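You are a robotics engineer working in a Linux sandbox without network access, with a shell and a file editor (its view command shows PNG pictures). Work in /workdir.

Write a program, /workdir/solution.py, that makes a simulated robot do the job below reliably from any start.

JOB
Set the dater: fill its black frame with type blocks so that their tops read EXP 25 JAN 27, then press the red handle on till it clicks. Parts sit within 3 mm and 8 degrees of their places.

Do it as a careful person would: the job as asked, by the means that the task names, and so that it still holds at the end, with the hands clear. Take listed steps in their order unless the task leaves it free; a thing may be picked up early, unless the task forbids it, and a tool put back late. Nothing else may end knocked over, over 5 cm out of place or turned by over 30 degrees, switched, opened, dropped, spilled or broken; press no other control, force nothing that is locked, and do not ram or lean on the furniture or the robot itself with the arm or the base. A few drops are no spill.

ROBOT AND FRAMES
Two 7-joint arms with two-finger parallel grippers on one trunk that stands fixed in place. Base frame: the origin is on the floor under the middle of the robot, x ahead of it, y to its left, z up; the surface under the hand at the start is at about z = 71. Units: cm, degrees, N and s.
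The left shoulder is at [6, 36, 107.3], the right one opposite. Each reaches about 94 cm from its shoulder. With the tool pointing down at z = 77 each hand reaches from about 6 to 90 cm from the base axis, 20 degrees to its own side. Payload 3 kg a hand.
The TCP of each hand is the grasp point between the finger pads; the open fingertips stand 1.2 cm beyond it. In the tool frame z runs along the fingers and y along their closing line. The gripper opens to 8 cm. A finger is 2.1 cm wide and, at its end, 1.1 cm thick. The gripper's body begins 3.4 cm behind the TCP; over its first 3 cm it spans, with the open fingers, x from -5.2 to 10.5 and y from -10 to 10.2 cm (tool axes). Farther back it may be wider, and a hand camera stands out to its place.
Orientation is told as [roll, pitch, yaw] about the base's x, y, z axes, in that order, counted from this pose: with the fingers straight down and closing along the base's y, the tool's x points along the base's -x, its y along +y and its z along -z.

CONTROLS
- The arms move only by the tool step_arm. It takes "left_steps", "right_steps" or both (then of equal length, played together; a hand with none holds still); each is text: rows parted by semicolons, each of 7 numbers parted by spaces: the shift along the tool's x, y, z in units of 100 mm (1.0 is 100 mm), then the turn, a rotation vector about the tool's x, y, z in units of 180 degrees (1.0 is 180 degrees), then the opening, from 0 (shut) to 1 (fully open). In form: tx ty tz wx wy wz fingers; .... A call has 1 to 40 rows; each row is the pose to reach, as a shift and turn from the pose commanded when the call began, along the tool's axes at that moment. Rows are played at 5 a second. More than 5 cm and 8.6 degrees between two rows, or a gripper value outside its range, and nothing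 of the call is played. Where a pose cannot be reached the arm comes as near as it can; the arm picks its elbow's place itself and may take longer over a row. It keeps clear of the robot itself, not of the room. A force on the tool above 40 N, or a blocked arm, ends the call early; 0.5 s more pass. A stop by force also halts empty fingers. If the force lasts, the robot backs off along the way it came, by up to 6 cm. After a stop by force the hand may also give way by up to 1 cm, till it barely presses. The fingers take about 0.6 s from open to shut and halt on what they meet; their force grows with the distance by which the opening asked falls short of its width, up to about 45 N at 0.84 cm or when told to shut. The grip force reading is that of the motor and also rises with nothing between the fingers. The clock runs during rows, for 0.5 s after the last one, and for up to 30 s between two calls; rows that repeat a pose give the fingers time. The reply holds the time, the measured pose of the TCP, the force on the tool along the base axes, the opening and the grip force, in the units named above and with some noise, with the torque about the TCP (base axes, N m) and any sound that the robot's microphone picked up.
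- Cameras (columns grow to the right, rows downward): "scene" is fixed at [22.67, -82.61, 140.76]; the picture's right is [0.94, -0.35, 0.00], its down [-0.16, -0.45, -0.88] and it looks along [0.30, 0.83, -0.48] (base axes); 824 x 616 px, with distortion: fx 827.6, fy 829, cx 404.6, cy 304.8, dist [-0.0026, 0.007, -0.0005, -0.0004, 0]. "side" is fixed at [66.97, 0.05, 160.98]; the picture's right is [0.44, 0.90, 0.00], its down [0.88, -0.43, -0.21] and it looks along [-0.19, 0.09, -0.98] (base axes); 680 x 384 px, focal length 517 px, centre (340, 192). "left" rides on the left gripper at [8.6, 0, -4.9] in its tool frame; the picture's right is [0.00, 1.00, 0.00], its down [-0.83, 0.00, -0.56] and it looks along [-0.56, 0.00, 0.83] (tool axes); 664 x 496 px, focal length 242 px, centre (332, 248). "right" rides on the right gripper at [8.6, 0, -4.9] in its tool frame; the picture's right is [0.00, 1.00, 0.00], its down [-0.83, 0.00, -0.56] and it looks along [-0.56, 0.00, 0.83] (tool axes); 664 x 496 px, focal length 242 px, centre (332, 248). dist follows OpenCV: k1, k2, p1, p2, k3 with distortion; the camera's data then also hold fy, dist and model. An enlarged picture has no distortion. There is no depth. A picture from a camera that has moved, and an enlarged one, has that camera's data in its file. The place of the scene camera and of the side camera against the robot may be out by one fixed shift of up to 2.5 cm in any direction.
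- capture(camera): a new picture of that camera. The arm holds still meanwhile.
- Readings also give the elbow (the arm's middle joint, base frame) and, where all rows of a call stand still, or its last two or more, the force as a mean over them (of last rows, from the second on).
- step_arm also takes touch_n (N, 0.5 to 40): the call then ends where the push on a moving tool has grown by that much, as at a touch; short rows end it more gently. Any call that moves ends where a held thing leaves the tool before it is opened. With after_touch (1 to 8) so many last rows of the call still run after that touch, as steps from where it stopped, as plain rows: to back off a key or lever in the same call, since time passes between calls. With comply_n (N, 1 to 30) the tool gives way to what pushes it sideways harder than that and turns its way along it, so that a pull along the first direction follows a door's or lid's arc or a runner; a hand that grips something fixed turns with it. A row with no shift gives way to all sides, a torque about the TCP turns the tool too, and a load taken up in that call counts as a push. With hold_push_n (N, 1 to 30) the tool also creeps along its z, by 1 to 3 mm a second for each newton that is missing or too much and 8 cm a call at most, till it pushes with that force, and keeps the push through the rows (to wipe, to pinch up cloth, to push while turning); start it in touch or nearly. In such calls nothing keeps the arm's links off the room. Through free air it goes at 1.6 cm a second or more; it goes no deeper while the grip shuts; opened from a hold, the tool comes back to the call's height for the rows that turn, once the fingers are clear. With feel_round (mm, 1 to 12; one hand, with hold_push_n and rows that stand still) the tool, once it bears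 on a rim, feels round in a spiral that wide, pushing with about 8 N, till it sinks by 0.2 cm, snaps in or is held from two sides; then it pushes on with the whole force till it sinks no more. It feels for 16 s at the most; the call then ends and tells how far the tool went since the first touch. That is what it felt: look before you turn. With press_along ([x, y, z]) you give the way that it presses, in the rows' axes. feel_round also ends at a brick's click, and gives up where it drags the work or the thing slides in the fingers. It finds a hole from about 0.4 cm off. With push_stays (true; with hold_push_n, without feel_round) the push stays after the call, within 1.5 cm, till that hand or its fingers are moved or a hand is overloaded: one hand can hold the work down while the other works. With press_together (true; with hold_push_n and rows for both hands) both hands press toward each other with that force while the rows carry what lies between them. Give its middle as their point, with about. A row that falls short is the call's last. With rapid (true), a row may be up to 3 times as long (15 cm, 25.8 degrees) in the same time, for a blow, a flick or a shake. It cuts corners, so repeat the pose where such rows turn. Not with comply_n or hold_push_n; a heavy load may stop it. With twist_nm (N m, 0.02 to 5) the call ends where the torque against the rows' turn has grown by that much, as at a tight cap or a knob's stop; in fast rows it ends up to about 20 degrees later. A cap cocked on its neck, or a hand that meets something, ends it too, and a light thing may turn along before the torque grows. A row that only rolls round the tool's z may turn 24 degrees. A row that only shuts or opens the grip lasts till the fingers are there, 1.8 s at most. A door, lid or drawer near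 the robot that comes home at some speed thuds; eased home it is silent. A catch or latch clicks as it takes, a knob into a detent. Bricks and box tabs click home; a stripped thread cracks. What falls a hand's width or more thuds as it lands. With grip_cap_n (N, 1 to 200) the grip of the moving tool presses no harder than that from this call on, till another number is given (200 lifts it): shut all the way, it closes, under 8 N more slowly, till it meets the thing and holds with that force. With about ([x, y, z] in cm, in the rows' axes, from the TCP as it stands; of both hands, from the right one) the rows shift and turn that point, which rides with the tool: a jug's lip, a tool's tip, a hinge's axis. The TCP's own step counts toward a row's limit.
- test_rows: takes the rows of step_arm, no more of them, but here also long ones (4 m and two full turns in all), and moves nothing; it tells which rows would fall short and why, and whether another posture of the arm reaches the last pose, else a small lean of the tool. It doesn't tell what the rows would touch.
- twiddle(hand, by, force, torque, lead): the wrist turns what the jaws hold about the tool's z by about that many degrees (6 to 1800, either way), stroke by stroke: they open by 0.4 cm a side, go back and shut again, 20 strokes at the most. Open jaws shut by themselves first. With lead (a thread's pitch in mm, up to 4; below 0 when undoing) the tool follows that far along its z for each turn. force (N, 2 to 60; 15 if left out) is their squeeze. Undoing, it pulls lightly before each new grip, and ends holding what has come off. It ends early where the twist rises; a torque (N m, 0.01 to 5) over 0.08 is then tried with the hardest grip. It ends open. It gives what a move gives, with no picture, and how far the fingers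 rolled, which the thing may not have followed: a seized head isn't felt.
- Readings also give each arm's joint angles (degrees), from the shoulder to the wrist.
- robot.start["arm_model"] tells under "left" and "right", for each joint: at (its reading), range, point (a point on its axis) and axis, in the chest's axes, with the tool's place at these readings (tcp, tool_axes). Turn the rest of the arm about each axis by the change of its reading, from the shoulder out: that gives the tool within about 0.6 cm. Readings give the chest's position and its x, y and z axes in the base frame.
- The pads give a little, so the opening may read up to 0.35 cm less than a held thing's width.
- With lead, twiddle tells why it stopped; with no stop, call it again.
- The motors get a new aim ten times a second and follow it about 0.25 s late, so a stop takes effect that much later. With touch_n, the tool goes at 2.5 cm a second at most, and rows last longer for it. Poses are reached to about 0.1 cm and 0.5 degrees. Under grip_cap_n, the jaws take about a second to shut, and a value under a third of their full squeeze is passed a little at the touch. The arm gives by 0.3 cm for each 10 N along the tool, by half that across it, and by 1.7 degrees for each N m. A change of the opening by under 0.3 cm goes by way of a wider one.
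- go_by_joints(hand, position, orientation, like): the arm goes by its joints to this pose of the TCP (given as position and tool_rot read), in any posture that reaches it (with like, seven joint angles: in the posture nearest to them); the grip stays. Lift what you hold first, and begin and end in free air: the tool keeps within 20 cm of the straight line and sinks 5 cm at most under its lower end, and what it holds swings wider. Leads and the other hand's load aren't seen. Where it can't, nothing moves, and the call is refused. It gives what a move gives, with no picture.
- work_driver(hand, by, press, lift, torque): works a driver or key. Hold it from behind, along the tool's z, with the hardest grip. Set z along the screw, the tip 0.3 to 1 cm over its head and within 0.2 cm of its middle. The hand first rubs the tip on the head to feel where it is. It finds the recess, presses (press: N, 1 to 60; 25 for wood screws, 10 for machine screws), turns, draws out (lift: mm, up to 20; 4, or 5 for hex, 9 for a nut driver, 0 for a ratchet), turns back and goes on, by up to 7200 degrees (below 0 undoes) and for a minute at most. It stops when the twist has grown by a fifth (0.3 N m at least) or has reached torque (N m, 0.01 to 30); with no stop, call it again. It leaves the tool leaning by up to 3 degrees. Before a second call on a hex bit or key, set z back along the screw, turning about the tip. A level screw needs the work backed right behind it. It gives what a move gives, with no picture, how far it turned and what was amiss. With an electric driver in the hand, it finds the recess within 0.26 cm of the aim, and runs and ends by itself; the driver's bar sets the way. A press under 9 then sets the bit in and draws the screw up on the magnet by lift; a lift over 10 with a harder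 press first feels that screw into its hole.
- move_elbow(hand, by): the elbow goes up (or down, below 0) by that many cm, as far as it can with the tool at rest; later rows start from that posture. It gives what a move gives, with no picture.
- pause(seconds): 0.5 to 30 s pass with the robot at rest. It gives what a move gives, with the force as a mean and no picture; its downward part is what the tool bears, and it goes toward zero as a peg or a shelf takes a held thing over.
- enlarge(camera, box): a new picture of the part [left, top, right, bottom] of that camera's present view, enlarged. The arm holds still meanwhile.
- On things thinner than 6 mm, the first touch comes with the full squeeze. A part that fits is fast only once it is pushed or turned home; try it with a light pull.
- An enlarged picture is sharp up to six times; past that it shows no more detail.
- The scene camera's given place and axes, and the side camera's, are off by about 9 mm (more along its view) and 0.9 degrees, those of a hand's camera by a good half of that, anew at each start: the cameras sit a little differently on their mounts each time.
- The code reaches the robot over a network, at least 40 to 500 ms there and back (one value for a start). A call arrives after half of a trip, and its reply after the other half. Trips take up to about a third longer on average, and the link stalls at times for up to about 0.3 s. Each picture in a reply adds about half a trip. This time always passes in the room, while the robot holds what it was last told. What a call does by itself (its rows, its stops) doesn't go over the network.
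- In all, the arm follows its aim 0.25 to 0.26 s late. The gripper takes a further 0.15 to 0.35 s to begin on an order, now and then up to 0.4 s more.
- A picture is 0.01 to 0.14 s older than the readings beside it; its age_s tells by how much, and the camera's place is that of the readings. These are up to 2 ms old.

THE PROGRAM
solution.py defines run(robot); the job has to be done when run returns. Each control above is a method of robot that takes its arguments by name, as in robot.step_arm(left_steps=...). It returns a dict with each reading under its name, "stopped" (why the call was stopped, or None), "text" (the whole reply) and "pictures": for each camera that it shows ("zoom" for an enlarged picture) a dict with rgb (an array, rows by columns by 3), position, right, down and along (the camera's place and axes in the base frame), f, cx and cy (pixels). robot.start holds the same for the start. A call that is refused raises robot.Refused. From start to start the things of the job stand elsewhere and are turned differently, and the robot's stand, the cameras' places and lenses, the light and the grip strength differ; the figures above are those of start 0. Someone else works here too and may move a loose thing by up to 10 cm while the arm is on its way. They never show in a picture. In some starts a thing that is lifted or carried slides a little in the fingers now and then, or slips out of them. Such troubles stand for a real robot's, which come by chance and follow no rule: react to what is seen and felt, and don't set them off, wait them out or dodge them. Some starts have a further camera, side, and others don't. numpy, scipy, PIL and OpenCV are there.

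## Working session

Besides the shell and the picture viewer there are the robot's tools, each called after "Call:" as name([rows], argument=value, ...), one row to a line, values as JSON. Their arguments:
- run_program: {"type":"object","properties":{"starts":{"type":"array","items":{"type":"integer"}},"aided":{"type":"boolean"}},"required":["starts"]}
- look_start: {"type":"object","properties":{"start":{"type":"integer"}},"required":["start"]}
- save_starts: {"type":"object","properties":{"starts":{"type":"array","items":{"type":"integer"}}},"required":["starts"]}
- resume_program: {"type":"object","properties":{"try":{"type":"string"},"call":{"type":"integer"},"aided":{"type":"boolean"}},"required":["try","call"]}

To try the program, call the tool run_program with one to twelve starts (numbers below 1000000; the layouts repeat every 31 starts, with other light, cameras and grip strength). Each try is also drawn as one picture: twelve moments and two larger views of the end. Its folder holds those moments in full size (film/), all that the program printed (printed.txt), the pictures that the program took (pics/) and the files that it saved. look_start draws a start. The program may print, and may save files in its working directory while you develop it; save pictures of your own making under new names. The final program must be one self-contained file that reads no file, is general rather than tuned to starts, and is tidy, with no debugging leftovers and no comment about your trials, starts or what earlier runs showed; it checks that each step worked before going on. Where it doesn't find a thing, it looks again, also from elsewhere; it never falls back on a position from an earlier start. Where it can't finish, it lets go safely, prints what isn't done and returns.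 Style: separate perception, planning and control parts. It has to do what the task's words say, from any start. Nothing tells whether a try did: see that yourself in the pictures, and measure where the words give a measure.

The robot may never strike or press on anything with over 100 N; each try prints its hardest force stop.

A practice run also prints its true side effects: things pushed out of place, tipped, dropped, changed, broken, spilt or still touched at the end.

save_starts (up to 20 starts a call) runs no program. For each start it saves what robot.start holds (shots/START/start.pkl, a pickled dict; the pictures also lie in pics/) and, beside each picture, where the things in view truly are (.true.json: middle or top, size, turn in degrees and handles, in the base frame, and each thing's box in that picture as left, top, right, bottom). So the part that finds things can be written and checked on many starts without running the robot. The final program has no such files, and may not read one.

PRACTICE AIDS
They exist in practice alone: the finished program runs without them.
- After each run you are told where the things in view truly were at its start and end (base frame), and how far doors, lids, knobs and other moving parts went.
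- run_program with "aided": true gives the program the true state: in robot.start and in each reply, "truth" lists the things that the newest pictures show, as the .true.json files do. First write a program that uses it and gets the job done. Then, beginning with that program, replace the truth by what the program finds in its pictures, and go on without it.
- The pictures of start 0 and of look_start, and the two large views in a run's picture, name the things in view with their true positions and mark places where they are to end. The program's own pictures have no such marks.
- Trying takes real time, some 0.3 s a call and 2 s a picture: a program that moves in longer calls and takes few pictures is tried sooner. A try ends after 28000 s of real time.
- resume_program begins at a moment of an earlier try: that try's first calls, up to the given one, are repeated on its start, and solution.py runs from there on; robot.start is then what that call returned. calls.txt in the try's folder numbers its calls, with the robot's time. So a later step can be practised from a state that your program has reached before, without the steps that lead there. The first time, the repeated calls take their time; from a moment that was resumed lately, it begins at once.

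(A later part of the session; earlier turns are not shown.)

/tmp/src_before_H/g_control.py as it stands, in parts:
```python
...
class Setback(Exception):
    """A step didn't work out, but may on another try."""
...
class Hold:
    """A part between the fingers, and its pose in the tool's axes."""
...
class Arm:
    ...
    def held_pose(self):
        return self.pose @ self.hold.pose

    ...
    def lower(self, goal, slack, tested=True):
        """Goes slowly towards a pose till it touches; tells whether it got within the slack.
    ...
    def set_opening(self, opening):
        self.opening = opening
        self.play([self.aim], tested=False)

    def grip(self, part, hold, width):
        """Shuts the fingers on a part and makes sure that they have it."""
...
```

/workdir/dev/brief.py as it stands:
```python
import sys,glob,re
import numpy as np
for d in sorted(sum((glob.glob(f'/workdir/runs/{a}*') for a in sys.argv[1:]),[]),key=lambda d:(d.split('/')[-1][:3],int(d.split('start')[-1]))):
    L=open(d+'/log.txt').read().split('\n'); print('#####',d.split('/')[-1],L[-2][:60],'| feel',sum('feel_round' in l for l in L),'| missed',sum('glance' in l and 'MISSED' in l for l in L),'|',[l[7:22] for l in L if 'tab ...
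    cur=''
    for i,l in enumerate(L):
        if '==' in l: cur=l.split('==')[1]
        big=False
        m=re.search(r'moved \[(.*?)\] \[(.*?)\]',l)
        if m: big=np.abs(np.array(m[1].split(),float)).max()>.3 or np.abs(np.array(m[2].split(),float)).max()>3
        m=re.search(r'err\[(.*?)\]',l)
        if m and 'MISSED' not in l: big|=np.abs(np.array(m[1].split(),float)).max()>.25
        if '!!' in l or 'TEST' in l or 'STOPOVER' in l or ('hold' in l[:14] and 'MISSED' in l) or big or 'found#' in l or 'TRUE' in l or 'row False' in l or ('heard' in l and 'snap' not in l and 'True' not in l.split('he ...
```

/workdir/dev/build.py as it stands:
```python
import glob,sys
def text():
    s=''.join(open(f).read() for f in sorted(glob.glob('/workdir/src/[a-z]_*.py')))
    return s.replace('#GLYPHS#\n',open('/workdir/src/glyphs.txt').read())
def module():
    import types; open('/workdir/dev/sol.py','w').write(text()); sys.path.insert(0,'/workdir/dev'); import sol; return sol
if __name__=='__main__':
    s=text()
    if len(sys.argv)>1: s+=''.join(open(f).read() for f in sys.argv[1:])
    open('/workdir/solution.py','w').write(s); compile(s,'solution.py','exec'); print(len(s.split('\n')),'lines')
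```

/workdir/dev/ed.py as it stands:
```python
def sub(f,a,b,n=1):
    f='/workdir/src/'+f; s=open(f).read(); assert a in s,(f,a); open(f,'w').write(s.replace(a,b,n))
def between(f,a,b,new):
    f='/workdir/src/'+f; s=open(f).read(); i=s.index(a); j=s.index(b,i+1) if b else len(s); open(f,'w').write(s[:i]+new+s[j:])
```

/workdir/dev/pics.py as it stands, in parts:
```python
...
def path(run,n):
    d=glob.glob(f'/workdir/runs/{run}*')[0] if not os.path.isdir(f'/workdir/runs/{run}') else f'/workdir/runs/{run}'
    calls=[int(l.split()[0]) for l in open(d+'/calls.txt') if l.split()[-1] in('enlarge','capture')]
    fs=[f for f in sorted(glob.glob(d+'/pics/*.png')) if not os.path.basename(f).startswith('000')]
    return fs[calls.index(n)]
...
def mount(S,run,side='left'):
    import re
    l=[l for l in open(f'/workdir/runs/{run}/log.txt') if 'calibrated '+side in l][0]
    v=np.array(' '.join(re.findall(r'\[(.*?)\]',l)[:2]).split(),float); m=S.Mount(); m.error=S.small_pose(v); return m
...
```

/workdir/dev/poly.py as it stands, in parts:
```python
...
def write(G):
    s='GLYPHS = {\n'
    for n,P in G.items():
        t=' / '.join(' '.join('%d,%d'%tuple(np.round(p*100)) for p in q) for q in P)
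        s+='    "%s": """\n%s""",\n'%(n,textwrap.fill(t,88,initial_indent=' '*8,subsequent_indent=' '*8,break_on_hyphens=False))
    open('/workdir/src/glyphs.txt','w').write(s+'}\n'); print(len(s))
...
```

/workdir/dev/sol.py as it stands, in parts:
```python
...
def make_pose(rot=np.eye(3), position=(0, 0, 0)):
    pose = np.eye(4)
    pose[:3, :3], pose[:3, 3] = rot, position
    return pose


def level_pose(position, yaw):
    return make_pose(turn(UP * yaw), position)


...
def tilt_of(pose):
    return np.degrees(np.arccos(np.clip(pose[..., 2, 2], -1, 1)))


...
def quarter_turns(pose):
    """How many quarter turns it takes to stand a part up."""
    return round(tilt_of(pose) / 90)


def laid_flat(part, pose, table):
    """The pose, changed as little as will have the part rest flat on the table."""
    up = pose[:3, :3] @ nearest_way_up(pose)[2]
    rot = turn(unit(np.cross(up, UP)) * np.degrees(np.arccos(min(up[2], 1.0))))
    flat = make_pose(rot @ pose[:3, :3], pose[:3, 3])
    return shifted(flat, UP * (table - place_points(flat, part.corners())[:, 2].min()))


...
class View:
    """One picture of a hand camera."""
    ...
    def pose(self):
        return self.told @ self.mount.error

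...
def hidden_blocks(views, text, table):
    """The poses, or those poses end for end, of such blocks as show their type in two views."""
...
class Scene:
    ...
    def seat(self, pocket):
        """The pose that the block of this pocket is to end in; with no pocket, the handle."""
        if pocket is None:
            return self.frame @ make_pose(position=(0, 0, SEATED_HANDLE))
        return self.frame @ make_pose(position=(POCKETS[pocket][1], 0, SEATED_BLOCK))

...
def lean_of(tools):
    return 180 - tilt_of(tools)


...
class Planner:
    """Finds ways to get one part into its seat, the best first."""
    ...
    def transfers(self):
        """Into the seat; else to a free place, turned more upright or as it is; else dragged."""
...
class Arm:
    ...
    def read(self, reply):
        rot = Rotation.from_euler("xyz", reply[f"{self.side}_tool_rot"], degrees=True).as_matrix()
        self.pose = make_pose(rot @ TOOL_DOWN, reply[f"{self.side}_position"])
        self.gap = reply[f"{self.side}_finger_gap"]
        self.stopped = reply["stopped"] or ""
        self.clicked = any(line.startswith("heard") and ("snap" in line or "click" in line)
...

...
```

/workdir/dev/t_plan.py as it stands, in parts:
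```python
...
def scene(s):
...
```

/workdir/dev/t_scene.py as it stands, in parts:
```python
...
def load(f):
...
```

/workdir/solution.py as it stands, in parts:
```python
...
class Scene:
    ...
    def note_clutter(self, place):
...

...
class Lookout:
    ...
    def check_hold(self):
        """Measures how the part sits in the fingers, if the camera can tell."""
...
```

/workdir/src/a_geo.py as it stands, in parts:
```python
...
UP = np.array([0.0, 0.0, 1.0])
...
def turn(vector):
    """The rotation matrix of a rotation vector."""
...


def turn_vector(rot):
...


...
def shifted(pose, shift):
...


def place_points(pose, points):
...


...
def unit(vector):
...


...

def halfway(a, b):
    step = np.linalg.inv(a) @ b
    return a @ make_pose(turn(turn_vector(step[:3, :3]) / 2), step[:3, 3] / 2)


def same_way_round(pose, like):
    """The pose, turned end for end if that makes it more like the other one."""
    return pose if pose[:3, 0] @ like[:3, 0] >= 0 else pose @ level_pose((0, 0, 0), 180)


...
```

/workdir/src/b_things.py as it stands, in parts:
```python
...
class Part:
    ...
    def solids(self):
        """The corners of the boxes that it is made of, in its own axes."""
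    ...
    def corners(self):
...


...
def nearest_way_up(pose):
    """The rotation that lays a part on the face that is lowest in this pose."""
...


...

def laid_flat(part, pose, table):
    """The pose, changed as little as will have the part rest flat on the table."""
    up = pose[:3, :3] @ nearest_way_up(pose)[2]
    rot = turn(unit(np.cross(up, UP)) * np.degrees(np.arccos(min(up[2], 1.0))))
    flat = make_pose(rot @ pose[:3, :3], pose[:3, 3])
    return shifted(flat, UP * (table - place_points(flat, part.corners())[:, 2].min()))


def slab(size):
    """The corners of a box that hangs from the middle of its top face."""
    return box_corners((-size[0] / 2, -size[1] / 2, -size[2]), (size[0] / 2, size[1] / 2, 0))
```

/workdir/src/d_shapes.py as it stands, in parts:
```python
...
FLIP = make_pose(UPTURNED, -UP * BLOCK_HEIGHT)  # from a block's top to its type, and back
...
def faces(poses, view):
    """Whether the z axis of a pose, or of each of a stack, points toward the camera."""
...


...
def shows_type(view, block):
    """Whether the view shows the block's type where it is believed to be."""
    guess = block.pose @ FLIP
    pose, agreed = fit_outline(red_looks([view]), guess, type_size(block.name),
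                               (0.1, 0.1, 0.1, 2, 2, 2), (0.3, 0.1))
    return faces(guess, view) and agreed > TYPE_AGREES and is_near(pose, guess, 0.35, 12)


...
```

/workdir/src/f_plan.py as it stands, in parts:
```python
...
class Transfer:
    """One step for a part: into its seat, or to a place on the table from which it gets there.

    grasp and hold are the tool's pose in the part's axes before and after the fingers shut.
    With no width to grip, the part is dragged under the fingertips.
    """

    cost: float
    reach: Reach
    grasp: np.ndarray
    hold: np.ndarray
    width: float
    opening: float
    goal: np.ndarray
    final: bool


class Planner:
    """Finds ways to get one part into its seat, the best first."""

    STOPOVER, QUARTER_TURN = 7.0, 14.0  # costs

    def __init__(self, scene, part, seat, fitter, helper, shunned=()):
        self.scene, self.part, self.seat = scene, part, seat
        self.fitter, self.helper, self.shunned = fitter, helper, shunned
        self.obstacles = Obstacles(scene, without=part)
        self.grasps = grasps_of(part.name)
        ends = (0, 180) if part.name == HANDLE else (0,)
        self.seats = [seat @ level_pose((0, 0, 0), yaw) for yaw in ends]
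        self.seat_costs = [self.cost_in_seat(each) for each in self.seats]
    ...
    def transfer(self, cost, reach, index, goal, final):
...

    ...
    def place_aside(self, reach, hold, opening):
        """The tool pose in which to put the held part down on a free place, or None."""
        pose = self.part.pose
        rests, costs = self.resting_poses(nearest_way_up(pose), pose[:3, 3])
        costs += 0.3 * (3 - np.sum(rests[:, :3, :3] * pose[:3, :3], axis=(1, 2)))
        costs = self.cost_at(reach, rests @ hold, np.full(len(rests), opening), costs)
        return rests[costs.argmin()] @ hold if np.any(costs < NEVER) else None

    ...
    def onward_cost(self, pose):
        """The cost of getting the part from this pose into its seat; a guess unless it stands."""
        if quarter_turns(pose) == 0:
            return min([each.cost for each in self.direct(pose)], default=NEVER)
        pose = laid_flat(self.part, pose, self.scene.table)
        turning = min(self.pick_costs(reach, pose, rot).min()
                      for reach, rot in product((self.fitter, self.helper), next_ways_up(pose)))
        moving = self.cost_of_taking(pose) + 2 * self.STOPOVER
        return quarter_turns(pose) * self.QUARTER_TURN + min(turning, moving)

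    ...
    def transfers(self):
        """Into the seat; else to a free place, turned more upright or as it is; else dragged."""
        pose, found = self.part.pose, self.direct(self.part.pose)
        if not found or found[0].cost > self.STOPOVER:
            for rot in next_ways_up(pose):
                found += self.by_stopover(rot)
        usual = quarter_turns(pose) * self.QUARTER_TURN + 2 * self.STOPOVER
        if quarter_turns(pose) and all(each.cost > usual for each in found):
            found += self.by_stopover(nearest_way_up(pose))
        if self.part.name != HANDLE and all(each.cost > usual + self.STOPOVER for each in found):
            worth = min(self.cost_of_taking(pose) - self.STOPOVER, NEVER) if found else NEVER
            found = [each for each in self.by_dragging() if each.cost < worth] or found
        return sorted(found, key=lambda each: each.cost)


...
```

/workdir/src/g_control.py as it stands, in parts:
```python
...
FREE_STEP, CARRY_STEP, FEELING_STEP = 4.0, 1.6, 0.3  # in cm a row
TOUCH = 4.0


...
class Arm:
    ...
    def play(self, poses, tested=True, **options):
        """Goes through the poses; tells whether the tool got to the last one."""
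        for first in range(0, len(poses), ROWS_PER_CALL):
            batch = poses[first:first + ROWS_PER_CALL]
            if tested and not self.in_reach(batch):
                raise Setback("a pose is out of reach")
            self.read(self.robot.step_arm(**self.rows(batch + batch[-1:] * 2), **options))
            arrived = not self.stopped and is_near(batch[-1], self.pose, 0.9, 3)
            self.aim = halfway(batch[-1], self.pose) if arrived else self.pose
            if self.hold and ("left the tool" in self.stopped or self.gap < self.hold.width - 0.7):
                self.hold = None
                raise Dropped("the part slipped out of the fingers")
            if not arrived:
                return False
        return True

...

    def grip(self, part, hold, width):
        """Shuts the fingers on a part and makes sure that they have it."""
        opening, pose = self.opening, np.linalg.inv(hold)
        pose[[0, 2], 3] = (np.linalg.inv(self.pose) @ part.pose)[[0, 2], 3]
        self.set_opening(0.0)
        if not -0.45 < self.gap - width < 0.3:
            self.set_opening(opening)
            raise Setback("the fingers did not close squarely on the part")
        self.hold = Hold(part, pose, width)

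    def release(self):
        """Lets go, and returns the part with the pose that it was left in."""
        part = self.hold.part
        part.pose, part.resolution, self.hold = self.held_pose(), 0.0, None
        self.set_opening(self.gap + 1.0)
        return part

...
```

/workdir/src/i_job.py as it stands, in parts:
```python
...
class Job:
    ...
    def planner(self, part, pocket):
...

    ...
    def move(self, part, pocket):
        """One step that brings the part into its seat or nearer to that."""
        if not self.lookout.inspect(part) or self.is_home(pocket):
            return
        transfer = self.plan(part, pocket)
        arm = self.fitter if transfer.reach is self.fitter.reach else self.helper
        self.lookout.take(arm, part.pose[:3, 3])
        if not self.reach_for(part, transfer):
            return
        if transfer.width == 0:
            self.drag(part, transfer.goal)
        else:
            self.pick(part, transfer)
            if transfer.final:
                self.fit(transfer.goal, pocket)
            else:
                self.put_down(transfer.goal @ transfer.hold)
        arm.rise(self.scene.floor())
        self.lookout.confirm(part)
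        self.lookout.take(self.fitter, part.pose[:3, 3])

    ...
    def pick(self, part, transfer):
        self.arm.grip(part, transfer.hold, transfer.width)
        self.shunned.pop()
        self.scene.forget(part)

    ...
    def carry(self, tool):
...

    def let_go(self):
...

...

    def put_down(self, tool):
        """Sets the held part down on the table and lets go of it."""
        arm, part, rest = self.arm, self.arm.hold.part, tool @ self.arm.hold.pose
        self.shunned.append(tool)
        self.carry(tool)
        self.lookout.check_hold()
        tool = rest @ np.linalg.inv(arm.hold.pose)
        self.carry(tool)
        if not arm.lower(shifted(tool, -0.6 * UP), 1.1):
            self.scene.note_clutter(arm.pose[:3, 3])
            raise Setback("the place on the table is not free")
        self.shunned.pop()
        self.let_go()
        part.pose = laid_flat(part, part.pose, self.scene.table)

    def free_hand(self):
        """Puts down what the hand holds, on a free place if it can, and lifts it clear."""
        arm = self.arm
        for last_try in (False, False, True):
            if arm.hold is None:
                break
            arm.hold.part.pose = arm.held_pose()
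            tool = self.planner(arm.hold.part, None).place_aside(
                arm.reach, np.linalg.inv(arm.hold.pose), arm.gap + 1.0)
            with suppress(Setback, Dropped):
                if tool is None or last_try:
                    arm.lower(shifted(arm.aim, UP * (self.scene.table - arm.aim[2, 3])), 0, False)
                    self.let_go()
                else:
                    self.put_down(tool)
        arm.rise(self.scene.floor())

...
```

```bash
cd /workdir; export OMP_NUM_THREADS=1 OPENBLAS_NUM_THREADS=1; cat > dev/t_up.py <<'EOF'
import sys; sys.path.insert(0,'/workdir/dev'); from t_scene import *; import pics
def seq(sc,b,k):
    out=[]; t0=time.time()
    for it in range(6):
        P=S.Planner(sc,b,sc.seat(k),L,R).transfers()
        if not P: out.append('NONE'); break
        p=P[0]; out.append('%s%.1f l%d>%d t%d w%.1f %s'%('' if p.reach is L else 'R',p.cost,S.lean_of(b.pose@p.grasp),S.lean_of(p.goal@p.hold),round(S.tilt_of(p.goal)),p.width,p.goal[:2,3])); b.pose=S.laid_flat(b,p.goal,sc.table)
        if p.final: break
    print('%.0fs'%(time.time()-t0),' | '.join(out),flush=True)
if __name__=='__main__':
    for run,c in (('025_start32',(66,69,72,75,80)),):
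        m=pics.mount(S,run); sc,b,k=load(f'runs/{run}/scene1.pkl'); b.pose=S.hidden_blocks([S.View(pics.load(run,a),m) for a in c],'2',71)[0]; seq(sc,b,k)
    for f,xy in (('43/scene4',(73,1)),('43/scene4',(80,8)),('34/scene1',(69.5,6.5)),('37/scene1',(53.2,15.6)),('40/scene1',(65.2,9.1))):
      for yaw in (30,100):
        sc,b,k=load(f'runs/022_start{f}.pkl'); b.pose=S.level_pose((*xy,sc.table),yaw)@S.make_pose(S.UPTURNED); print(f,end=' '); seq(sc,b,k)
EOF
python3 dev/t_up.py
```

```text
29s 46.7 l29>0 t180 w1.6 [80.5 23. ] | 36.8 l25>35 t120 w1.4 [ 67. -13.] | R21.5 l30>59 t0 w1.4 [ 67. -13.] | 0.5 l0>0 t0 w2.2 [75.1 12.9]
43/scene4 72s 37.6 l0>0 t180 w1.4 [82. 23.] | 36.6 l0>0 t180 w1.4 [82. 23.] | 36.6 l0>0 t180 w1.4 [82. 23.] | 36.6 l0>0 t180 w1.4 [82. 23.] | 36.6 l0>0 t180 w1.4 [82. 23.] | 36.6 l0>0 t180 w1.4 [82. 23.]
43/scene4 72s 38.2 l0>0 t180 w2.2 [82. 23.] | 36.6 l0>0 t180 w1.4 [82. 23.] | 36.6 l0>0 t180 w1.4 [82. 23.] | 36.6 l0>0 t180 w1.4 [82. 23.] | 36.6 l0>0 t180 w1.4 [82. 23.] | 36.6 l0>0 t180 w1.4 [82. 23.]
43/scene4 45s 38.2 l4>4 t180 w1.4 [82. 23.] | 36.6 l0>0 t180 w1.4 [82. 23.] | 36.6 l0>0 t180 w1.4 [82. 23.] | 36.6 l0>0 t180 w1.4 [82. 23.] | 36.6 l0>0 t180 w1.4 [82. 23.] | 36.6 l0>0 t180 w1.4 [82. 23.]
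43/scene4 47s 38.3 l0>0 t180 w2.2 [82. 23.] | 36.6 l0>0 t180 w1.4 [82. 23.] | 36.6 l0>0 t180 w1.4 [82. 23.] | 36.6 l0>0 t180 w1.4 [82. 23.] | 36.6 l0>0 t180 w1.4 [82. 23.] | 36.6 l0>0 t180 w1.4 [82. 23.]
34/scene1 20s 41.0 l0>0 t180 w1.6 [79. 26.] | 36.9 l15>45 t120 w1.4 [80.5 30.5] | 23.2 l29>59 t0 w1.4 [83.5 21.5] | 0.8 l0>0 t0 w2.2 [71.5 16.5]
34/scene1 18s 41.0 l0>0 t180 w1.0 [79. 26.] | 37.1 l15>45 t120 w1.4 [80.5 30.5] | 23.2 l29>59 t0 w1.4 [83.5 21.5] | 0.8 l0>0 t0 w2.2 [71.5 16.5]
37/scene1 16s 40.6 l0>60 t120 w1.0 [77.5 38. ] | 14.4 l54>34 t0 w1.4 [82. 35.] | 0.0 l0>0 t0 w2.2 [64.4 23.6]
37/scene1 12s 37.6 l9>50 t120 w1.4 [77.5 39.5] | 14.7 l34>54 t0 w1.4 [77.5 39.5] | 0.0 l0>0 t0 w2.2 [64.4 23.6]
40/scene1 30s 43.5 l0>0 t180 w1.6 [74.5 15.5] | 28.5 l20>40 t120 w1.4 [79.  15.5] | 15.4 l29>59 t0 w1.4 [74.5 15.5] | 1.4 l0>0 t0 w2.2 [63.2 15.2]
40/scene1 19s 45.2 l15>45 t120 w1.4 [77.5 29. ] | 16.0 l34>55 t0 w1.4 [77.5 27.5] | 1.4 l0>0 t0 w2.2 [63.2 15.2]
```

```bash
cd /workdir; export OMP_NUM_THREADS=1 OPENBLAS_NUM_THREADS=1; cat >> dev/ed.py <<'EOF'
def rd(f): return open('/workdir/src/'+f).read()
def wr(f,s): open('/workdir/src/'+f,'w').write(s)
def rep(f,a,b):
    s=rd(f); assert s.count(a)==1,(f,a,s.count(a)); wr(f,s.replace(a,b))
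def span(f,a,b,new):
    s=rd(f); i=s.index(a); j=s.index(b,i); wr(f,s[:i]+new+s[j:])
EOF
cat > /tmp/e2.py <<'EOF'
import sys; sys.path.insert(0,'/workdir/dev'); from ed import *
rep('f_plan.py','    STOPOVER, QUARTER_TURN = 7.0, 14.0  # costs\n','    STOPOVER, TURNING = 7.0, (0.0, 14.0, 42.0)  # costs; of turning, by the quarter turns\n')
rep('f_plan.py','quarter_turns(pose) * self.QUARTER_TURN + min(turning, moving)','self.TURNING[quarter_turns(pose)] + min(turning, moving)')
rep('f_plan.py','usual = quarter_turns(pose) * self.QUARTER_TURN + 2 * self.STOPOVER','usual = self.TURNING[quarter_turns(pose)] + 2 * self.STOPOVER')
EOF
python3 /tmp/e2.py; python3 dev/t_up.py
```

```text
15s 52.7 l29>60 t120 w1.0 [ 68.5 -11.5] | R21.6 l30>59 t0 w1.4 [ 67. -13.] | 0.5 l0>0 t0 w2.2 [75.1 12.9]
43/scene4 14s 42.9 l30>30 t120 w1.4 [82. 23.] | 28.1 l0>0 t90 w1.4 [82. 23.] | 22.0 l35>55 t0 w1.4 [83.5 27.5] | 0.3 l0>0 t0 w2.2 [75.1 12.8]
43/scene4 7s R42.5 l35>25 t120 w2.2 [73. -7.] | 27.5 l30>59 t0 w2.2 [70.  -8.5] | 0.3 l0>0 t0 w2.2 [75.1 12.8]
43/scene4 8s 42.7 l30>30 t120 w1.4 [82. 23.] | 28.1 l0>0 t90 w1.4 [82. 23.] | 22.0 l35>55 t0 w1.4 [83.5 27.5] | 0.3 l0>0 t0 w2.2 [75.1 12.8]
43/scene4 6s 42.8 l35>25 t120 w2.2 [82. 23.] | 33.3 l30>59 t0 w2.2 [83.5 26. ] | 0.4 l0>0 t0 w2.2 [75.1 12.8]
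34/scene1 8s 43.2 l25>35 t120 w1.4 [80.5 29. ] | 23.1 l29>59 t0 w1.4 [83.5 21.5] | 0.8 l0>0 t0 w2.2 [71.5 16.5]
34/scene1 11s 47.3 l0>60 t120 w1.0 [85. 20.] | 30.2 l10>10 t90 w1.4 [80.5 24.5] | 21.2 l30>59 t0 w1.4 [83.5 21.5] | 0.8 l0>0 t0 w2.2 [71.5 16.5]
37/scene1 19s 40.6 l0>60 t120 w1.0 [77.5 38. ] | 14.4 l54>34 t0 w1.4 [82. 35.] | 0.0 l0>0 t0 w2.2 [64.4 23.6]
37/scene1 17s 37.6 l9>50 t120 w1.4 [77.5 39.5] | 14.7 l34>54 t0 w1.4 [77.5 39.5] | 0.0 l0>0 t0 w2.2 [64.4 23.6]
40/scene1 37s 57.5 l0>0 t180 w1.6 [74.5 15.5] | 28.5 l20>40 t120 w1.4 [79.  15.5] | 15.4 l29>59 t0 w1.4 [74.5 15.5] | 1.4 l0>0 t0 w2.2 [63.2 15.2]
40/scene1 9s 45.2 l15>45 t120 w1.4 [77.5 29. ] | 16.0 l34>55 t0 w1.4 [77.5 27.5] | 1.4 l0>0 t0 w2.2 [63.2 15.2]
```

```bash
cd /workdir; python3 dev/build.py dev/hooks.py
```

```text
2177 lines
```

Call:
run_program(starts=[32,33,36], aided=true)

```text
start 32: the program ran to its end; ended at 485 s after 325 calls; force stops 0; side effects: none; picture: runs/026_start32/film.png
truly, at the start (base frame, cm): exp type block middle [84.5, 18.9, 72.5], turned 72.0 degrees; two type block middle [64.7, 5.5, 72.5], turned 74.0 degrees; five type block middle [51.9, -2.1, 72.5], turned 51.0 degrees; jan type block middle [73.8, -11.5, 72.5], turned 60.0 degrees; two type block middle [62.1, -18.6, 72.5], turned -62.0 degrees; seven type block middle [67.5, 1.5, 72.5], turned -163.0 degrees; dater handle middle [81.0, 6.7, 73.8], turned -130.0 degrees; kitchen scale tare button middle [68.5, -28.2, 72.9], slid to -0.0 (shut 0.0, open 0.2); three type block middle [54.6, -15.4, 72.9], turned -135.0 degrees; jun type block middle [62.4, -7.6, 72.9], turned -135.0 degrees; one type block middle [56.6, -4.9, 72.9], turned -135.0 degrees; kitchen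 scale middle [78.5, -30.4, 71.9], turned -135.0 degrees; order card middle [87.3, -18.7, 71.0], turned -47.0 degrees; black marker pen middle [85.6, -6.1, 71.9], turned 135.0 degrees; dater frame middle [73.2, 11.0, 72.8], turned -135.0 degrees; marker cap middle [89.2, -2.8, 72.0], turned 134.0 degrees
truly, at the end (base frame, cm): exp type block middle [76.9, 14.7, 73.1], turned -135.0 degrees; two type block middle [75.1, 12.9, 73.1], turned -135.0 degrees; five type block middle [73.8, 11.6, 73.1], turned -135.0 degrees; jan type block middle [72.1, 9.9, 73.1], turned -135.0 degrees; two type block middle [70.3, 8.2, 73.1], turned -135.0 degrees; seven type block middle [69.1, 6.8, 73.1], turned -135.0 degrees; dater handle middle [73.2, 11.0, 76.3], turned -135.0 degrees; dater frame middle [73.2, 11.0, 72.8], turned -135.0 degrees; jun type block middle [62.4, -7.6, 72.9], turned -135.0 degrees; marker cap middle [89.2, -2.8, 72.0], turned 134.0 degrees; black marker pen middle [85.6, -6.1, 71.9], turned 135.0 degrees; one type block middle [56.6, -4.9, 72.9], turned -135.0 degrees; three type block middle [54.6, -15.4, 72.9], turned -135.0 degrees; order card middle [87.3, -18.7, 71.0], turned -47.0 degrees; kitchen scale tare button middle [68.5, -28.2, 72.9], slid to -0.0 (shut 0.0, open 0.2)
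truly, parts that move: kitchen scale tare button slides from 0 (shut) to 2 (open) mm: -0 at the start, -0 to -0 on the way, -0 at the end; top cabinet drawer slides from 0 (shut) to 455 (open) mm: 0 at the start, 0 to 0 on the way, 0 at the end; right front corner flap tab turns from 0 (shut) to 60 (open) degrees: 0 at the start, 0 to 0 on the way, 0 at the end; right front corner flap turns from 0 (shut) to 90 (open) degrees: 0 at the start, 0 to 0 on the way, 0 at the end; right front corner flap turns from 0 (shut) to 90 (open) degrees: 0 at the start, 0 to 0 on the way, 0 at the end; right front corner flap turns from 0 (shut) to 90 (open) degrees: 0 at the start, 0 to 0 on the way, 0 at the end
The dater reads EXP 25 JAN 27 and its handle is on.

start 33: the program ran to its end; ended at 368 s after 261 calls; force stops 0; side effects: none; picture: runs/026_start33/film.png
truly, at the start (base frame, cm): exp type block middle [67.8, -13.0, 72.5], turned -116.0 degrees; two type block middle [81.8, 5.2, 72.5], turned 35.0 degrees; five type block middle [63.4, 5.9, 72.5], turned 24.0 degrees; jan type block middle [89.1, 7.2, 72.5], turned 120.0 degrees; two type block middle [68.0, 1.6, 72.5], turned -71.0 degrees; seven type block middle [62.8, -15.1, 72.5], turned -80.0 degrees; dater handle middle [75.6, -3.3, 73.8], turned -139.0 degrees; kitchen scale tare button middle [68.5, -28.2, 72.9], slid to -0.0 (shut 0.0, open 0.2); three type block middle [54.6, -15.4, 72.9], turned -135.0 degrees; kitchen scale middle [78.5, -30.4, 71.9], turned -135.0 degrees; jun type block middle [62.4, -7.6, 72.9], turned -135.0 degrees; one type block middle [56.6, -4.9, 72.9], turned -135.0 degrees; dater frame middle [73.2, 11.0, 72.8], turned -135.0 degrees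; order card middle [87.3, -18.7, 71.0], turned -47.0 degrees; black marker pen middle [85.6, -6.1, 71.9], turned 135.0 degrees; ink pad middle [90.1, -47.7, 71.8], turned -135.0 degrees
truly, at the end (base frame, cm): exp type block middle [76.9, 14.7, 73.1], turned -135.0 degrees; two type block middle [75.1, 12.9, 73.1], turned -135.0 degrees; five type block middle [73.9, 11.7, 73.1], turned -135.0 degrees; jan type block middle [94.9, 15.1, 72.5], turned 120.0 degrees; two type block middle [70.3, 8.1, 73.1], turned -135.0 degrees; seven type block middle [69.0, 6.8, 73.1], turned -135.0 degrees; dater handle middle [75.6, -3.3, 73.8], turned -139.0 degrees; jun type block middle [62.4, -7.6, 72.9], turned -135.0 degrees; one type block middle [56.6, -4.9, 72.9], turned -135.0 degrees; three type block middle [54.6, -15.4, 72.9], turned -135.0 degrees; dater frame middle [73.2, 11.0, 72.8], turned -135.0 degrees; black marker pen middle [85.6, -6.1, 71.9], turned 135.0 degrees; kitchen scale tare button middle [68.5, -28.2, 72.9], slid to -0.0 (shut 0.0, open 0.2); marker cap middle [89.2, -2.8, 72.0], turned 134.0 degrees; order card middle [87.3, -18.7, 71.0], turned -47.0 degrees; kitchen scale middle [78.5, -30.4, 71.9], turned -135.0 degrees
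truly, parts that move: kitchen scale tare button slides from 0 (shut) to 2 (open) mm: -0 at the start, -0 to -0 on the way, -0 at the end; top cabinet drawer slides from 0 (shut) to 455 (open) mm: 0 at the start, 0 to 0 on the way, 0 at the end; right front corner flap turns from 0 (shut) to 90 (open) degrees: 0 at the start, 0 to 0 on the way, 0 at the end; right front corner flap tab turns from 0 (shut) to 60 (open) degrees: 0 at the start, 0 to 0 on the way, 0 at the end; right side wall turns from 0 (shut) to 90 (open) degrees: 0 at the start, 0 to 0 on the way, 0 at the end; front wall turns from 0 (shut) to 90 (open) degrees: 0 at the start, 0 to 0 on the way, 0 at the end; right front corner flap turns from 0 (shut) to 90 (open) degrees: 0 at the start, 0 to 0 on the way, 0 at the end; right front corner flap turns from 0 (shut) to 90 (open) degrees: 0 at the start, 0 to 0 on the way, 0 at the end
Stopped because there is no way to get hold of the JAN block. Not done: setting the JAN block, pressing the handle on.

start 36: the program ran to its end; ended at 367 s after 267 calls; force stops 0; side effects: none; picture: runs/026_start36/film.png
truly, at the start (base frame, cm): exp type block middle [59.1, -5.1, 72.5], turned 58.0 degrees; two type block middle [56.7, 0.8, 72.5], turned -44.0 degrees; five type block middle [46.4, 6.1, 72.9], turned -135.0 degrees; jan type block middle [54.0, 19.9, 72.5], turned 160.0 degrees; two type block middle [66.5, 9.6, 72.5], turned -137.0 degrees; seven type block middle [70.8, 15.6, 72.5], turned -117.0 degrees; dater handle middle [81.4, 18.6, 73.8], turned 52.0 degrees; kitchen scale tare button middle [61.4, -14.1, 72.9], slid to -0.0 (shut 0.0, open 0.2); kitchen scale middle [71.4, -16.3, 71.9], turned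 -135.0 degrees; three type block middle [47.5, -1.3, 72.9], turned -135.0 degrees; dater frame middle [66.1, 25.1, 72.8], turned -135.0 degrees; jun type block middle [55.4, 6.6, 72.9], turned -135.0 degrees; order card middle [80.3, -4.6, 71.0], turned -47.0 degrees; one type block middle [49.5, 9.2, 72.9], turned -135.0 degrees; ink pad middle [83.1, -33.6, 71.8], turned -135.0 degrees; rubber stamp middle [89.8, -24.7, 74.9], turned -131.0 degrees
truly, at the end (base frame, cm): exp type block middle [69.8, 28.8, 73.1], turned -135.0 degrees; two type block middle [63.2, 22.3, 73.1], turned -135.0 degrees; five type block middle [66.8, 25.8, 73.1], turned -136.0 degrees; jan type block middle [65.0, 24.1, 73.1], turned -136.0 degrees; two type block middle [68.1, 27.0, 73.1], turned -135.0 degrees; seven type block middle [61.9, 21.0, 73.1], turned -136.0 degrees; dater handle middle [66.1, 25.1, 76.3], turned 45.0 degrees; dater frame middle [66.1, 25.1, 72.8], turned -135.0 degrees; jun type block middle [55.4, 6.6, 72.9], turned -135.0 degrees; marker cap middle [82.1, 11.3, 72.0], turned 134.0 degrees; black marker pen middle [78.5, 8.0, 71.9], turned 135.0 degrees; one type block middle [49.5, 9.2, 72.9], turned -135.0 degrees; three type block middle [47.5, -1.3, 72.9], turned -135.0 degrees; order card middle [80.3, -4.6, 71.0], turned -47.0 degrees; kitchen scale tare button middle [61.4, -14.1, 72.9], slid to -0.0 (shut 0.0, open 0.2)
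truly, parts that move: kitchen scale tare button slides from 0 (shut) to 2 (open) mm: -0 at the start, -0 to -0 on the way, -0 at the end; top cabinet drawer slides from 0 (shut) to 455 (open) mm: 0 at the start, 0 to 0 on the way, 0 at the end; right front corner flap tab turns from 0 (shut) to 60 (open) degrees: 0 at the start, 0 to 0 on the way, 0 at the end; right front corner flap turns from 0 (shut) to 90 (open) degrees: 0 at the start, 0 to 0 on the way, 0 at the end; right front corner flap turns from 0 (shut) to 90 (open) degrees: 0 at the start, 0 to 0 on the way, 0 at the end
The dater reads EXP 25 JAN 27 and its handle is on.
```

```bash
cd /workdir; python3 dev/brief.py 026 | cut -c1-260; sed -n '/== JAN/,$p' runs/026_start33/log.txt | cut -c1-250; sed -n '1,/== 5/p' runs/026_start32/log.txt | tail -22 | cut -c1-200
```

```text
##### 026_start32  484.6 end calls 325 real 424 cpu 95 | feel 0 | missed 5 | ['table 71.03 fra'] ['0.024']
 EXP 0    265.9   plan STOPOVER cost 9.2 fitter open 4.0 tool [84.53 18.84 73.83 | -17.6 l10.0] grasp [ 0.   0.  -0.2] goal [82.00 23.00 74.03 | 80.0 t0.0]
 JAN 3    364.2   plan STOPOVER cost 11.3 fitter open 4.0 tool [73.87 -11.49 73.83 | -29.9 l20.0] grasp [ 0.   0.  -0.2] goal [68.50 -11.50 74.03 | 60.0 t0.0]
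 JAN 3    385.1   hold#253 MISSED [68.54 -11.51 80.63 | 60.1 t0.2]  err[ 0.04 -0.01  0.03] yaw0.1 tilt 0
 handle None  471.4   hold#317 moved [0.1  0.02 0.05] [ 0.4 -0.2  3.1] [73.19 11.03 78.55 | 41.8 t0.3]  err[0.09 0.03 0.05] yaw179.8 tilt 0
##### 026_start33  368.2 end calls 261 real 342 cpu 85 | feel 0 | missed 4 | ['table 70.98 fra'] ['0.020']
 EXP 0    237.3   hold#168 moved [ 0.08 -0.01  0.54] [-0.8 -0.4 -0. ] [76.93 14.78 77.44 | -135.1 t1.0]  err[0.04 0.06 0.04] yaw-0.1 tilt 1
 JAN 3    265.8   plan STOPOVER cost 22.1 fitter open 4.7 tool [89.08 7.30 73.78 | -179.7 l50.0] grasp [ 0.   0.  -0.2] goal [82.00 24.50 73.98 | 120.0 t0.0]
 JAN 3    288.5 !! Setback the fingers did not close squarely on the part in grip
 JAN 3    323.3   plan STOPOVER cost 22.2 fitter open 4.7 tool [89.10 7.42 74.13 | 161.9 l40.0] grasp [0.   0.   0.15] goal [82.00 23.00 73.98 | -160.0 t0.0]
 JAN 3    351.3 !! search JAN near [89.08  7.29 73.98]
 JAN 3    354.7    found#248 ['[94.94 15.21 73.98 | 119.5 t0.0]']
 JAN 3    368.2 !! Unfinished there is no way to get hold of the JAN block in plan
##### 026_start36  366.8 end calls 267 real 339 cpu 67 | feel 0 | missed 6 | ['table 70.96 fra'] ['0.018']
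 EXP 0    241.0 !! search EXP near [59.11 -5.08 73.96]
 EXP 0    244.7    found#173 ['[52.30 -2.33 73.96 | 67.2 t0.0]']
 handle None  334.7   glance#245 handle seen [81.47 18.92 72.56 | 52.1 t0.0] res 0 err[ 0.07  0.32 -0.04] yaw0.1 tilt 0
 245.3 == JAN 3
 248.6   glance#180 JAN seen [89.08 7.30 73.98 | 120.3 t0.0] res 53 err[-0.02  0.1  -0.02] yaw0.3 tilt 0
 265.8   plan STOPOVER cost 22.1 fitter open 4.7 tool [89.08 7.30 73.78 | -179.7 l50.0] grasp [ 0.   0.  -0.2] goal [82.00 24.50 73.98 | 120.0 t0.0]
 278.0   glance#195 JAN seen [89.08 7.29 73.98 | 120.3 t0.0] res 62 err[-0.02  0.09 -0.02] yaw0.3 tilt 0
 288.5 !! Setback the fingers did not close squarely on the part in grip
 308.6   glance#217 JAN seen [89.10 7.42 73.98 | 119.9 t0.0] res 64 err[-0.    0.12 -0.02] yaw-0.1 tilt 0
 323.3   plan STOPOVER cost 22.2 fitter open 4.7 tool [89.10 7.42 74.13 | 161.9 l40.0] grasp [0.   0.   0.15] goal [82.00 23.00 73.98 | -160.0 t0.0]
 335.4   glance#232 JAN MISSED [89.10 7.42 73.98 | 119.9 t0.0] res 64 err[-5.8  -7.68 -0.02] yaw-0.1 tilt 0
 340.1   glance#236 JAN MISSED [89.10 7.42 73.98 | 119.9 t0.0] res 64 err[-5.8  -7.68 -0.02] yaw-0.1 tilt 0
 347.4   glance#241 JAN MISSED [89.10 7.42 73.98 | 119.9 t0.0] res 64 err[-5.8  -7.68 -0.02] yaw-0.1 tilt 0
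 351.3   glance#244 JAN MISSED [89.10 7.42 73.98 | 119.9 t0.0] res 64 err[-5.8  -7.68 -0.02] yaw-0.1 tilt 0
 351.3 !! search JAN near [89.08  7.29 73.98]
 354.7    found#248 ['[94.94 15.21 73.98 | 119.5 t0.0]']
 357.2   glance#251 JAN seen [94.88 15.21 73.98 | 119.5 t0.0] res 64 err[-0.02  0.11 -0.02] yaw-0.5 tilt 0
 368.2 !! Unfinished there is no way to get hold of the JAN block in plan
 368.2 end calls 261 real 342 cpu 85
       5 [51.97 -2.08 74.02 | 51.3 t0.1] res 41
       1 [56.64 -4.97 74.55 | -134.8 t7.3] res 27
       JUN [62.51 -7.59 74.38 | -134.9 t0.4] res 23
       3 [54.66 -15.45 74.40 | -135.0 t1.0] res 24
       2 [64.76 5.42 74.03 | 74.5 t0.0] res 23
       7 [67.58 1.47 74.03 | -162.8 t0.0] res 21
       2 [62.16 -18.62 74.03 | -61.9 t0.0] res 19
       JAN [73.88 -11.49 74.03 | 60.0 t0.0] res 16
       EXP [84.49 18.85 74.03 | 72.4 t0.0] res 13
       handle [81.15 6.71 72.62 | 50.0 t0.1] res 0
  65.0 == 2 1
  71.2   glance#43 2 seen [64.74 5.45 74.03 | 74.1 t0.0] res 46 err[ 0.04 -0.05  0.03] yaw0.1 tilt 0
  71.2   plan final cost 2.2 fitter open 3.4 tool [64.74 5.45 74.18 | -105.9 l0.0] grasp [0.   0.   0.15] goal [75.17 12.86 74.62 | -135.0 t0.0]
  79.0   glance#46 2 seen [64.78 5.43 74.03 | 74.3 t0.0] res 40 err[ 0.08 -0.07  0.03] yaw0.3 tilt 0
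  88.5   grip 2 gap 2.06 at [64.78 5.42 74.18 | -105.6 l0.1]
 101.3   hold#59 moved [-0.06 -0.07  0.02] [ 0.1 -0.  -0.1] [75.23 12.90 78.06 | -134.9 t0.2]  err[ 0.13  0.   -0.04] yaw0.1 tilt 0
 106.9   touch at [-0.02  0.01 -0.01]
 106.9   hold#64 moved [-0.   -0.02  0.02] [ 0.1 -0.5 -0. ] [75.21 12.85 74.59 | -134.9 t0.4]  err[ 0.12 -0.04 -0.01] yaw0.1 tilt 0
 106.9   in True [-0.02  0.04 -0.03]
 110.5   glance#67 2 MISSED [75.21 12.85 74.59 | -134.9 t0.4] res 0 err[ 0.12  0.06 -0.01] yaw0.1 tilt 0
 114.6   glance#71 2 seen [75.16 12.81 74.57 | -134.7 t0.6] res 46 err[ 0.07  0.02 -0.03] yaw0.3 tilt 0
 114.6 == 5 2
```

View /workdir/runs/026_start33/film.png

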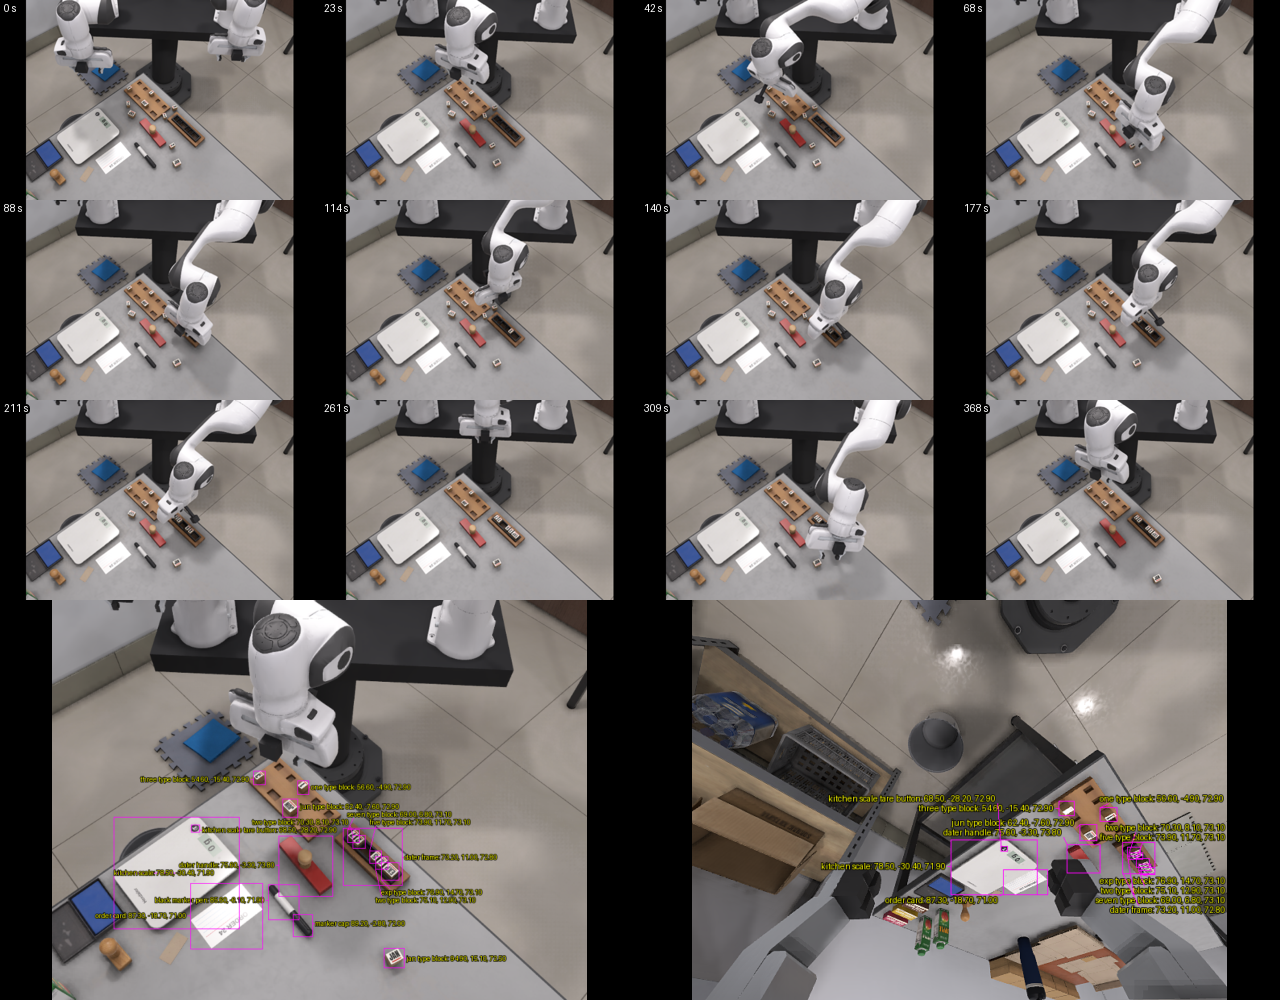

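```bash
cd /workdir; export OMP_NUM_THREADS=1 OPENBLAS_NUM_THREADS=1; cat > /tmp/e3.py <<'EOF'
import sys; sys.path.insert(0,'/workdir/dev'); from ed import *
span('a_geo.py','def halfway','def same_way_round','''def between(a, b, share):
    step = np.linalg.inv(a) @ b
    return a @ make_pose(turn(share * turn_vector(step[:3, :3])), share * step[:3, 3])


''')
rep('g_control.py','halfway(batch[-1], self.pose)','between(batch[-1], self.pose, 0.5)')
span('g_control.py','    def grip(','    def release','''    def grip(self, part, holds):
        """Shuts the fingers on a part and makes sure that they have it in one of these holds."""
        opening = self.opening
        self.set_opening(0.0)
        hold, width = min(holds, key=lambda each: abs(each[1] - PAD_GIVE - self.gap))
        if abs(width - PAD_GIVE - self.gap) > 0.38:
            self.set_opening(opening)
            raise Setback("the fingers did not close squarely on the part")
        pose = np.linalg.inv(hold)
        pose[[0, 2], 3] = (np.linalg.inv(self.pose) @ part.pose)[[0, 2], 3]
        self.hold = Hold(part, pose, width)

''')
rep('g_control.py','TOUCH = 4.0\n','TOUCH, PAD_GIVE = 4.0, 0.1\n')
rep('f_plan.py','''    goal: np.ndarray
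    final: bool
''','''    goal: np.ndarray
    final: bool

    def holds(self, part):
        """How the part may end up between the pads, from square to askew, with its width."""
        holds = [between(self.hold, self.grasp, share) for share in np.linspace(0, 1, 7)]
        spans = np.array([np.ptp(part.solids()[0] @ hold[:3, 1]) for hold in holds])
        return list(zip(holds, self.width + spans - spans[0]))
''')
rep('i_job.py','self.arm.grip(part, transfer.hold, transfer.width)','self.arm.grip(part, transfer.holds(part))')
span('b_things.py','def laid_flat','def slab','''def set_down(part, pose, way_up, table):
    """The pose, changed as little as will have the part touch the table that way up."""
    up = pose[:3, :3] @ way_up[2]
    rot = turn(unit(np.cross(up, UP)) * np.degrees(np.arccos(min(up[2], 1.0))))
    pose = make_pose(rot @ pose[:3, :3], pose[:3, 3])
    return shifted(pose, UP * (table - place_points(pose, part.corners())[:, 2].min()))


def laid_flat(part, pose, table):
    return set_down(part, pose, nearest_way_up(pose), table)


''')
span('i_job.py','    def put_down','    def free_hand','''    def put_down(self, rest, hold):
        """Sets the held part down on the table, as planned for this hold, and lets go of it."""
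        arm, part, table = self.arm, self.arm.hold.part, self.scene.table
        self.shunned.append(rest @ hold)
        self.carry(rest @ hold)
        self.lookout.check_hold()
        rest = set_down(part, rest @ hold @ arm.hold.pose, rest[:3, :3], table)
        tool = rest @ np.linalg.inv(arm.hold.pose)
        self.carry(tool)
        if not arm.lower(shifted(tool, -0.6 * UP), 1.1):
            self.scene.note_clutter(arm.pose[:3, 3])
            raise Setback("the place on the table is not free")
        self.shunned.pop()
        self.let_go()
        part.pose = laid_flat(part, part.pose, table)

''')
rep('i_job.py','self.put_down(transfer.goal @ transfer.hold)','self.put_down(transfer.goal, transfer.hold)')
rep('i_job.py','''            arm.hold.part.pose = arm.held_pose()
            tool = self.planner(arm.hold.part, None).place_aside(
                arm.reach, np.linalg.inv(arm.hold.pose), arm.gap + 1.0)
            with suppress(Setback, Dropped):
                if tool is None or last_try:
''','''            arm.hold.part.pose, hold = arm.held_pose(), np.linalg.inv(arm.hold.pose)
            rest = self.planner(arm.hold.part, None).place_aside(arm.reach, hold, arm.gap + 1.0)
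            with suppress(Setback, Dropped):
                if rest is None or last_try:
''')
rep('i_job.py','self.put_down(tool)','self.put_down(rest, hold)')
rep('f_plan.py','"""The tool pose in which to put the held part down on a free place, or None."""','"""A free place on which to put the held part down, or None."""')
rep('f_plan.py','return rests[costs.argmin()] @ hold if','return rests[costs.argmin()] if')
rep('d_shapes.py','''    guess = block.pose @ FLIP
    pose, agreed''','''    guess = block.pose @ FLIP
    if not faces(guess, view):
        return False
    pose, agreed''')
rep('d_shapes.py','return faces(guess, view) and agreed >','return agreed >')
EOF
python3 /tmp/e3.py; sed -i 's/^DROPS, LEANS, HANDLE_P = .*/DROPS, LEANS, HANDLE_P = 1, (0, 25, 35, 45), 0.7/' dev/x_drop.py; python3 dev/build.py dev/hooks.py dev/x_drop.py; python3 -m pyflakes solution.py 2>&1 | head
```

```text
2227 lines
python3.13: No module named pyflakes
```

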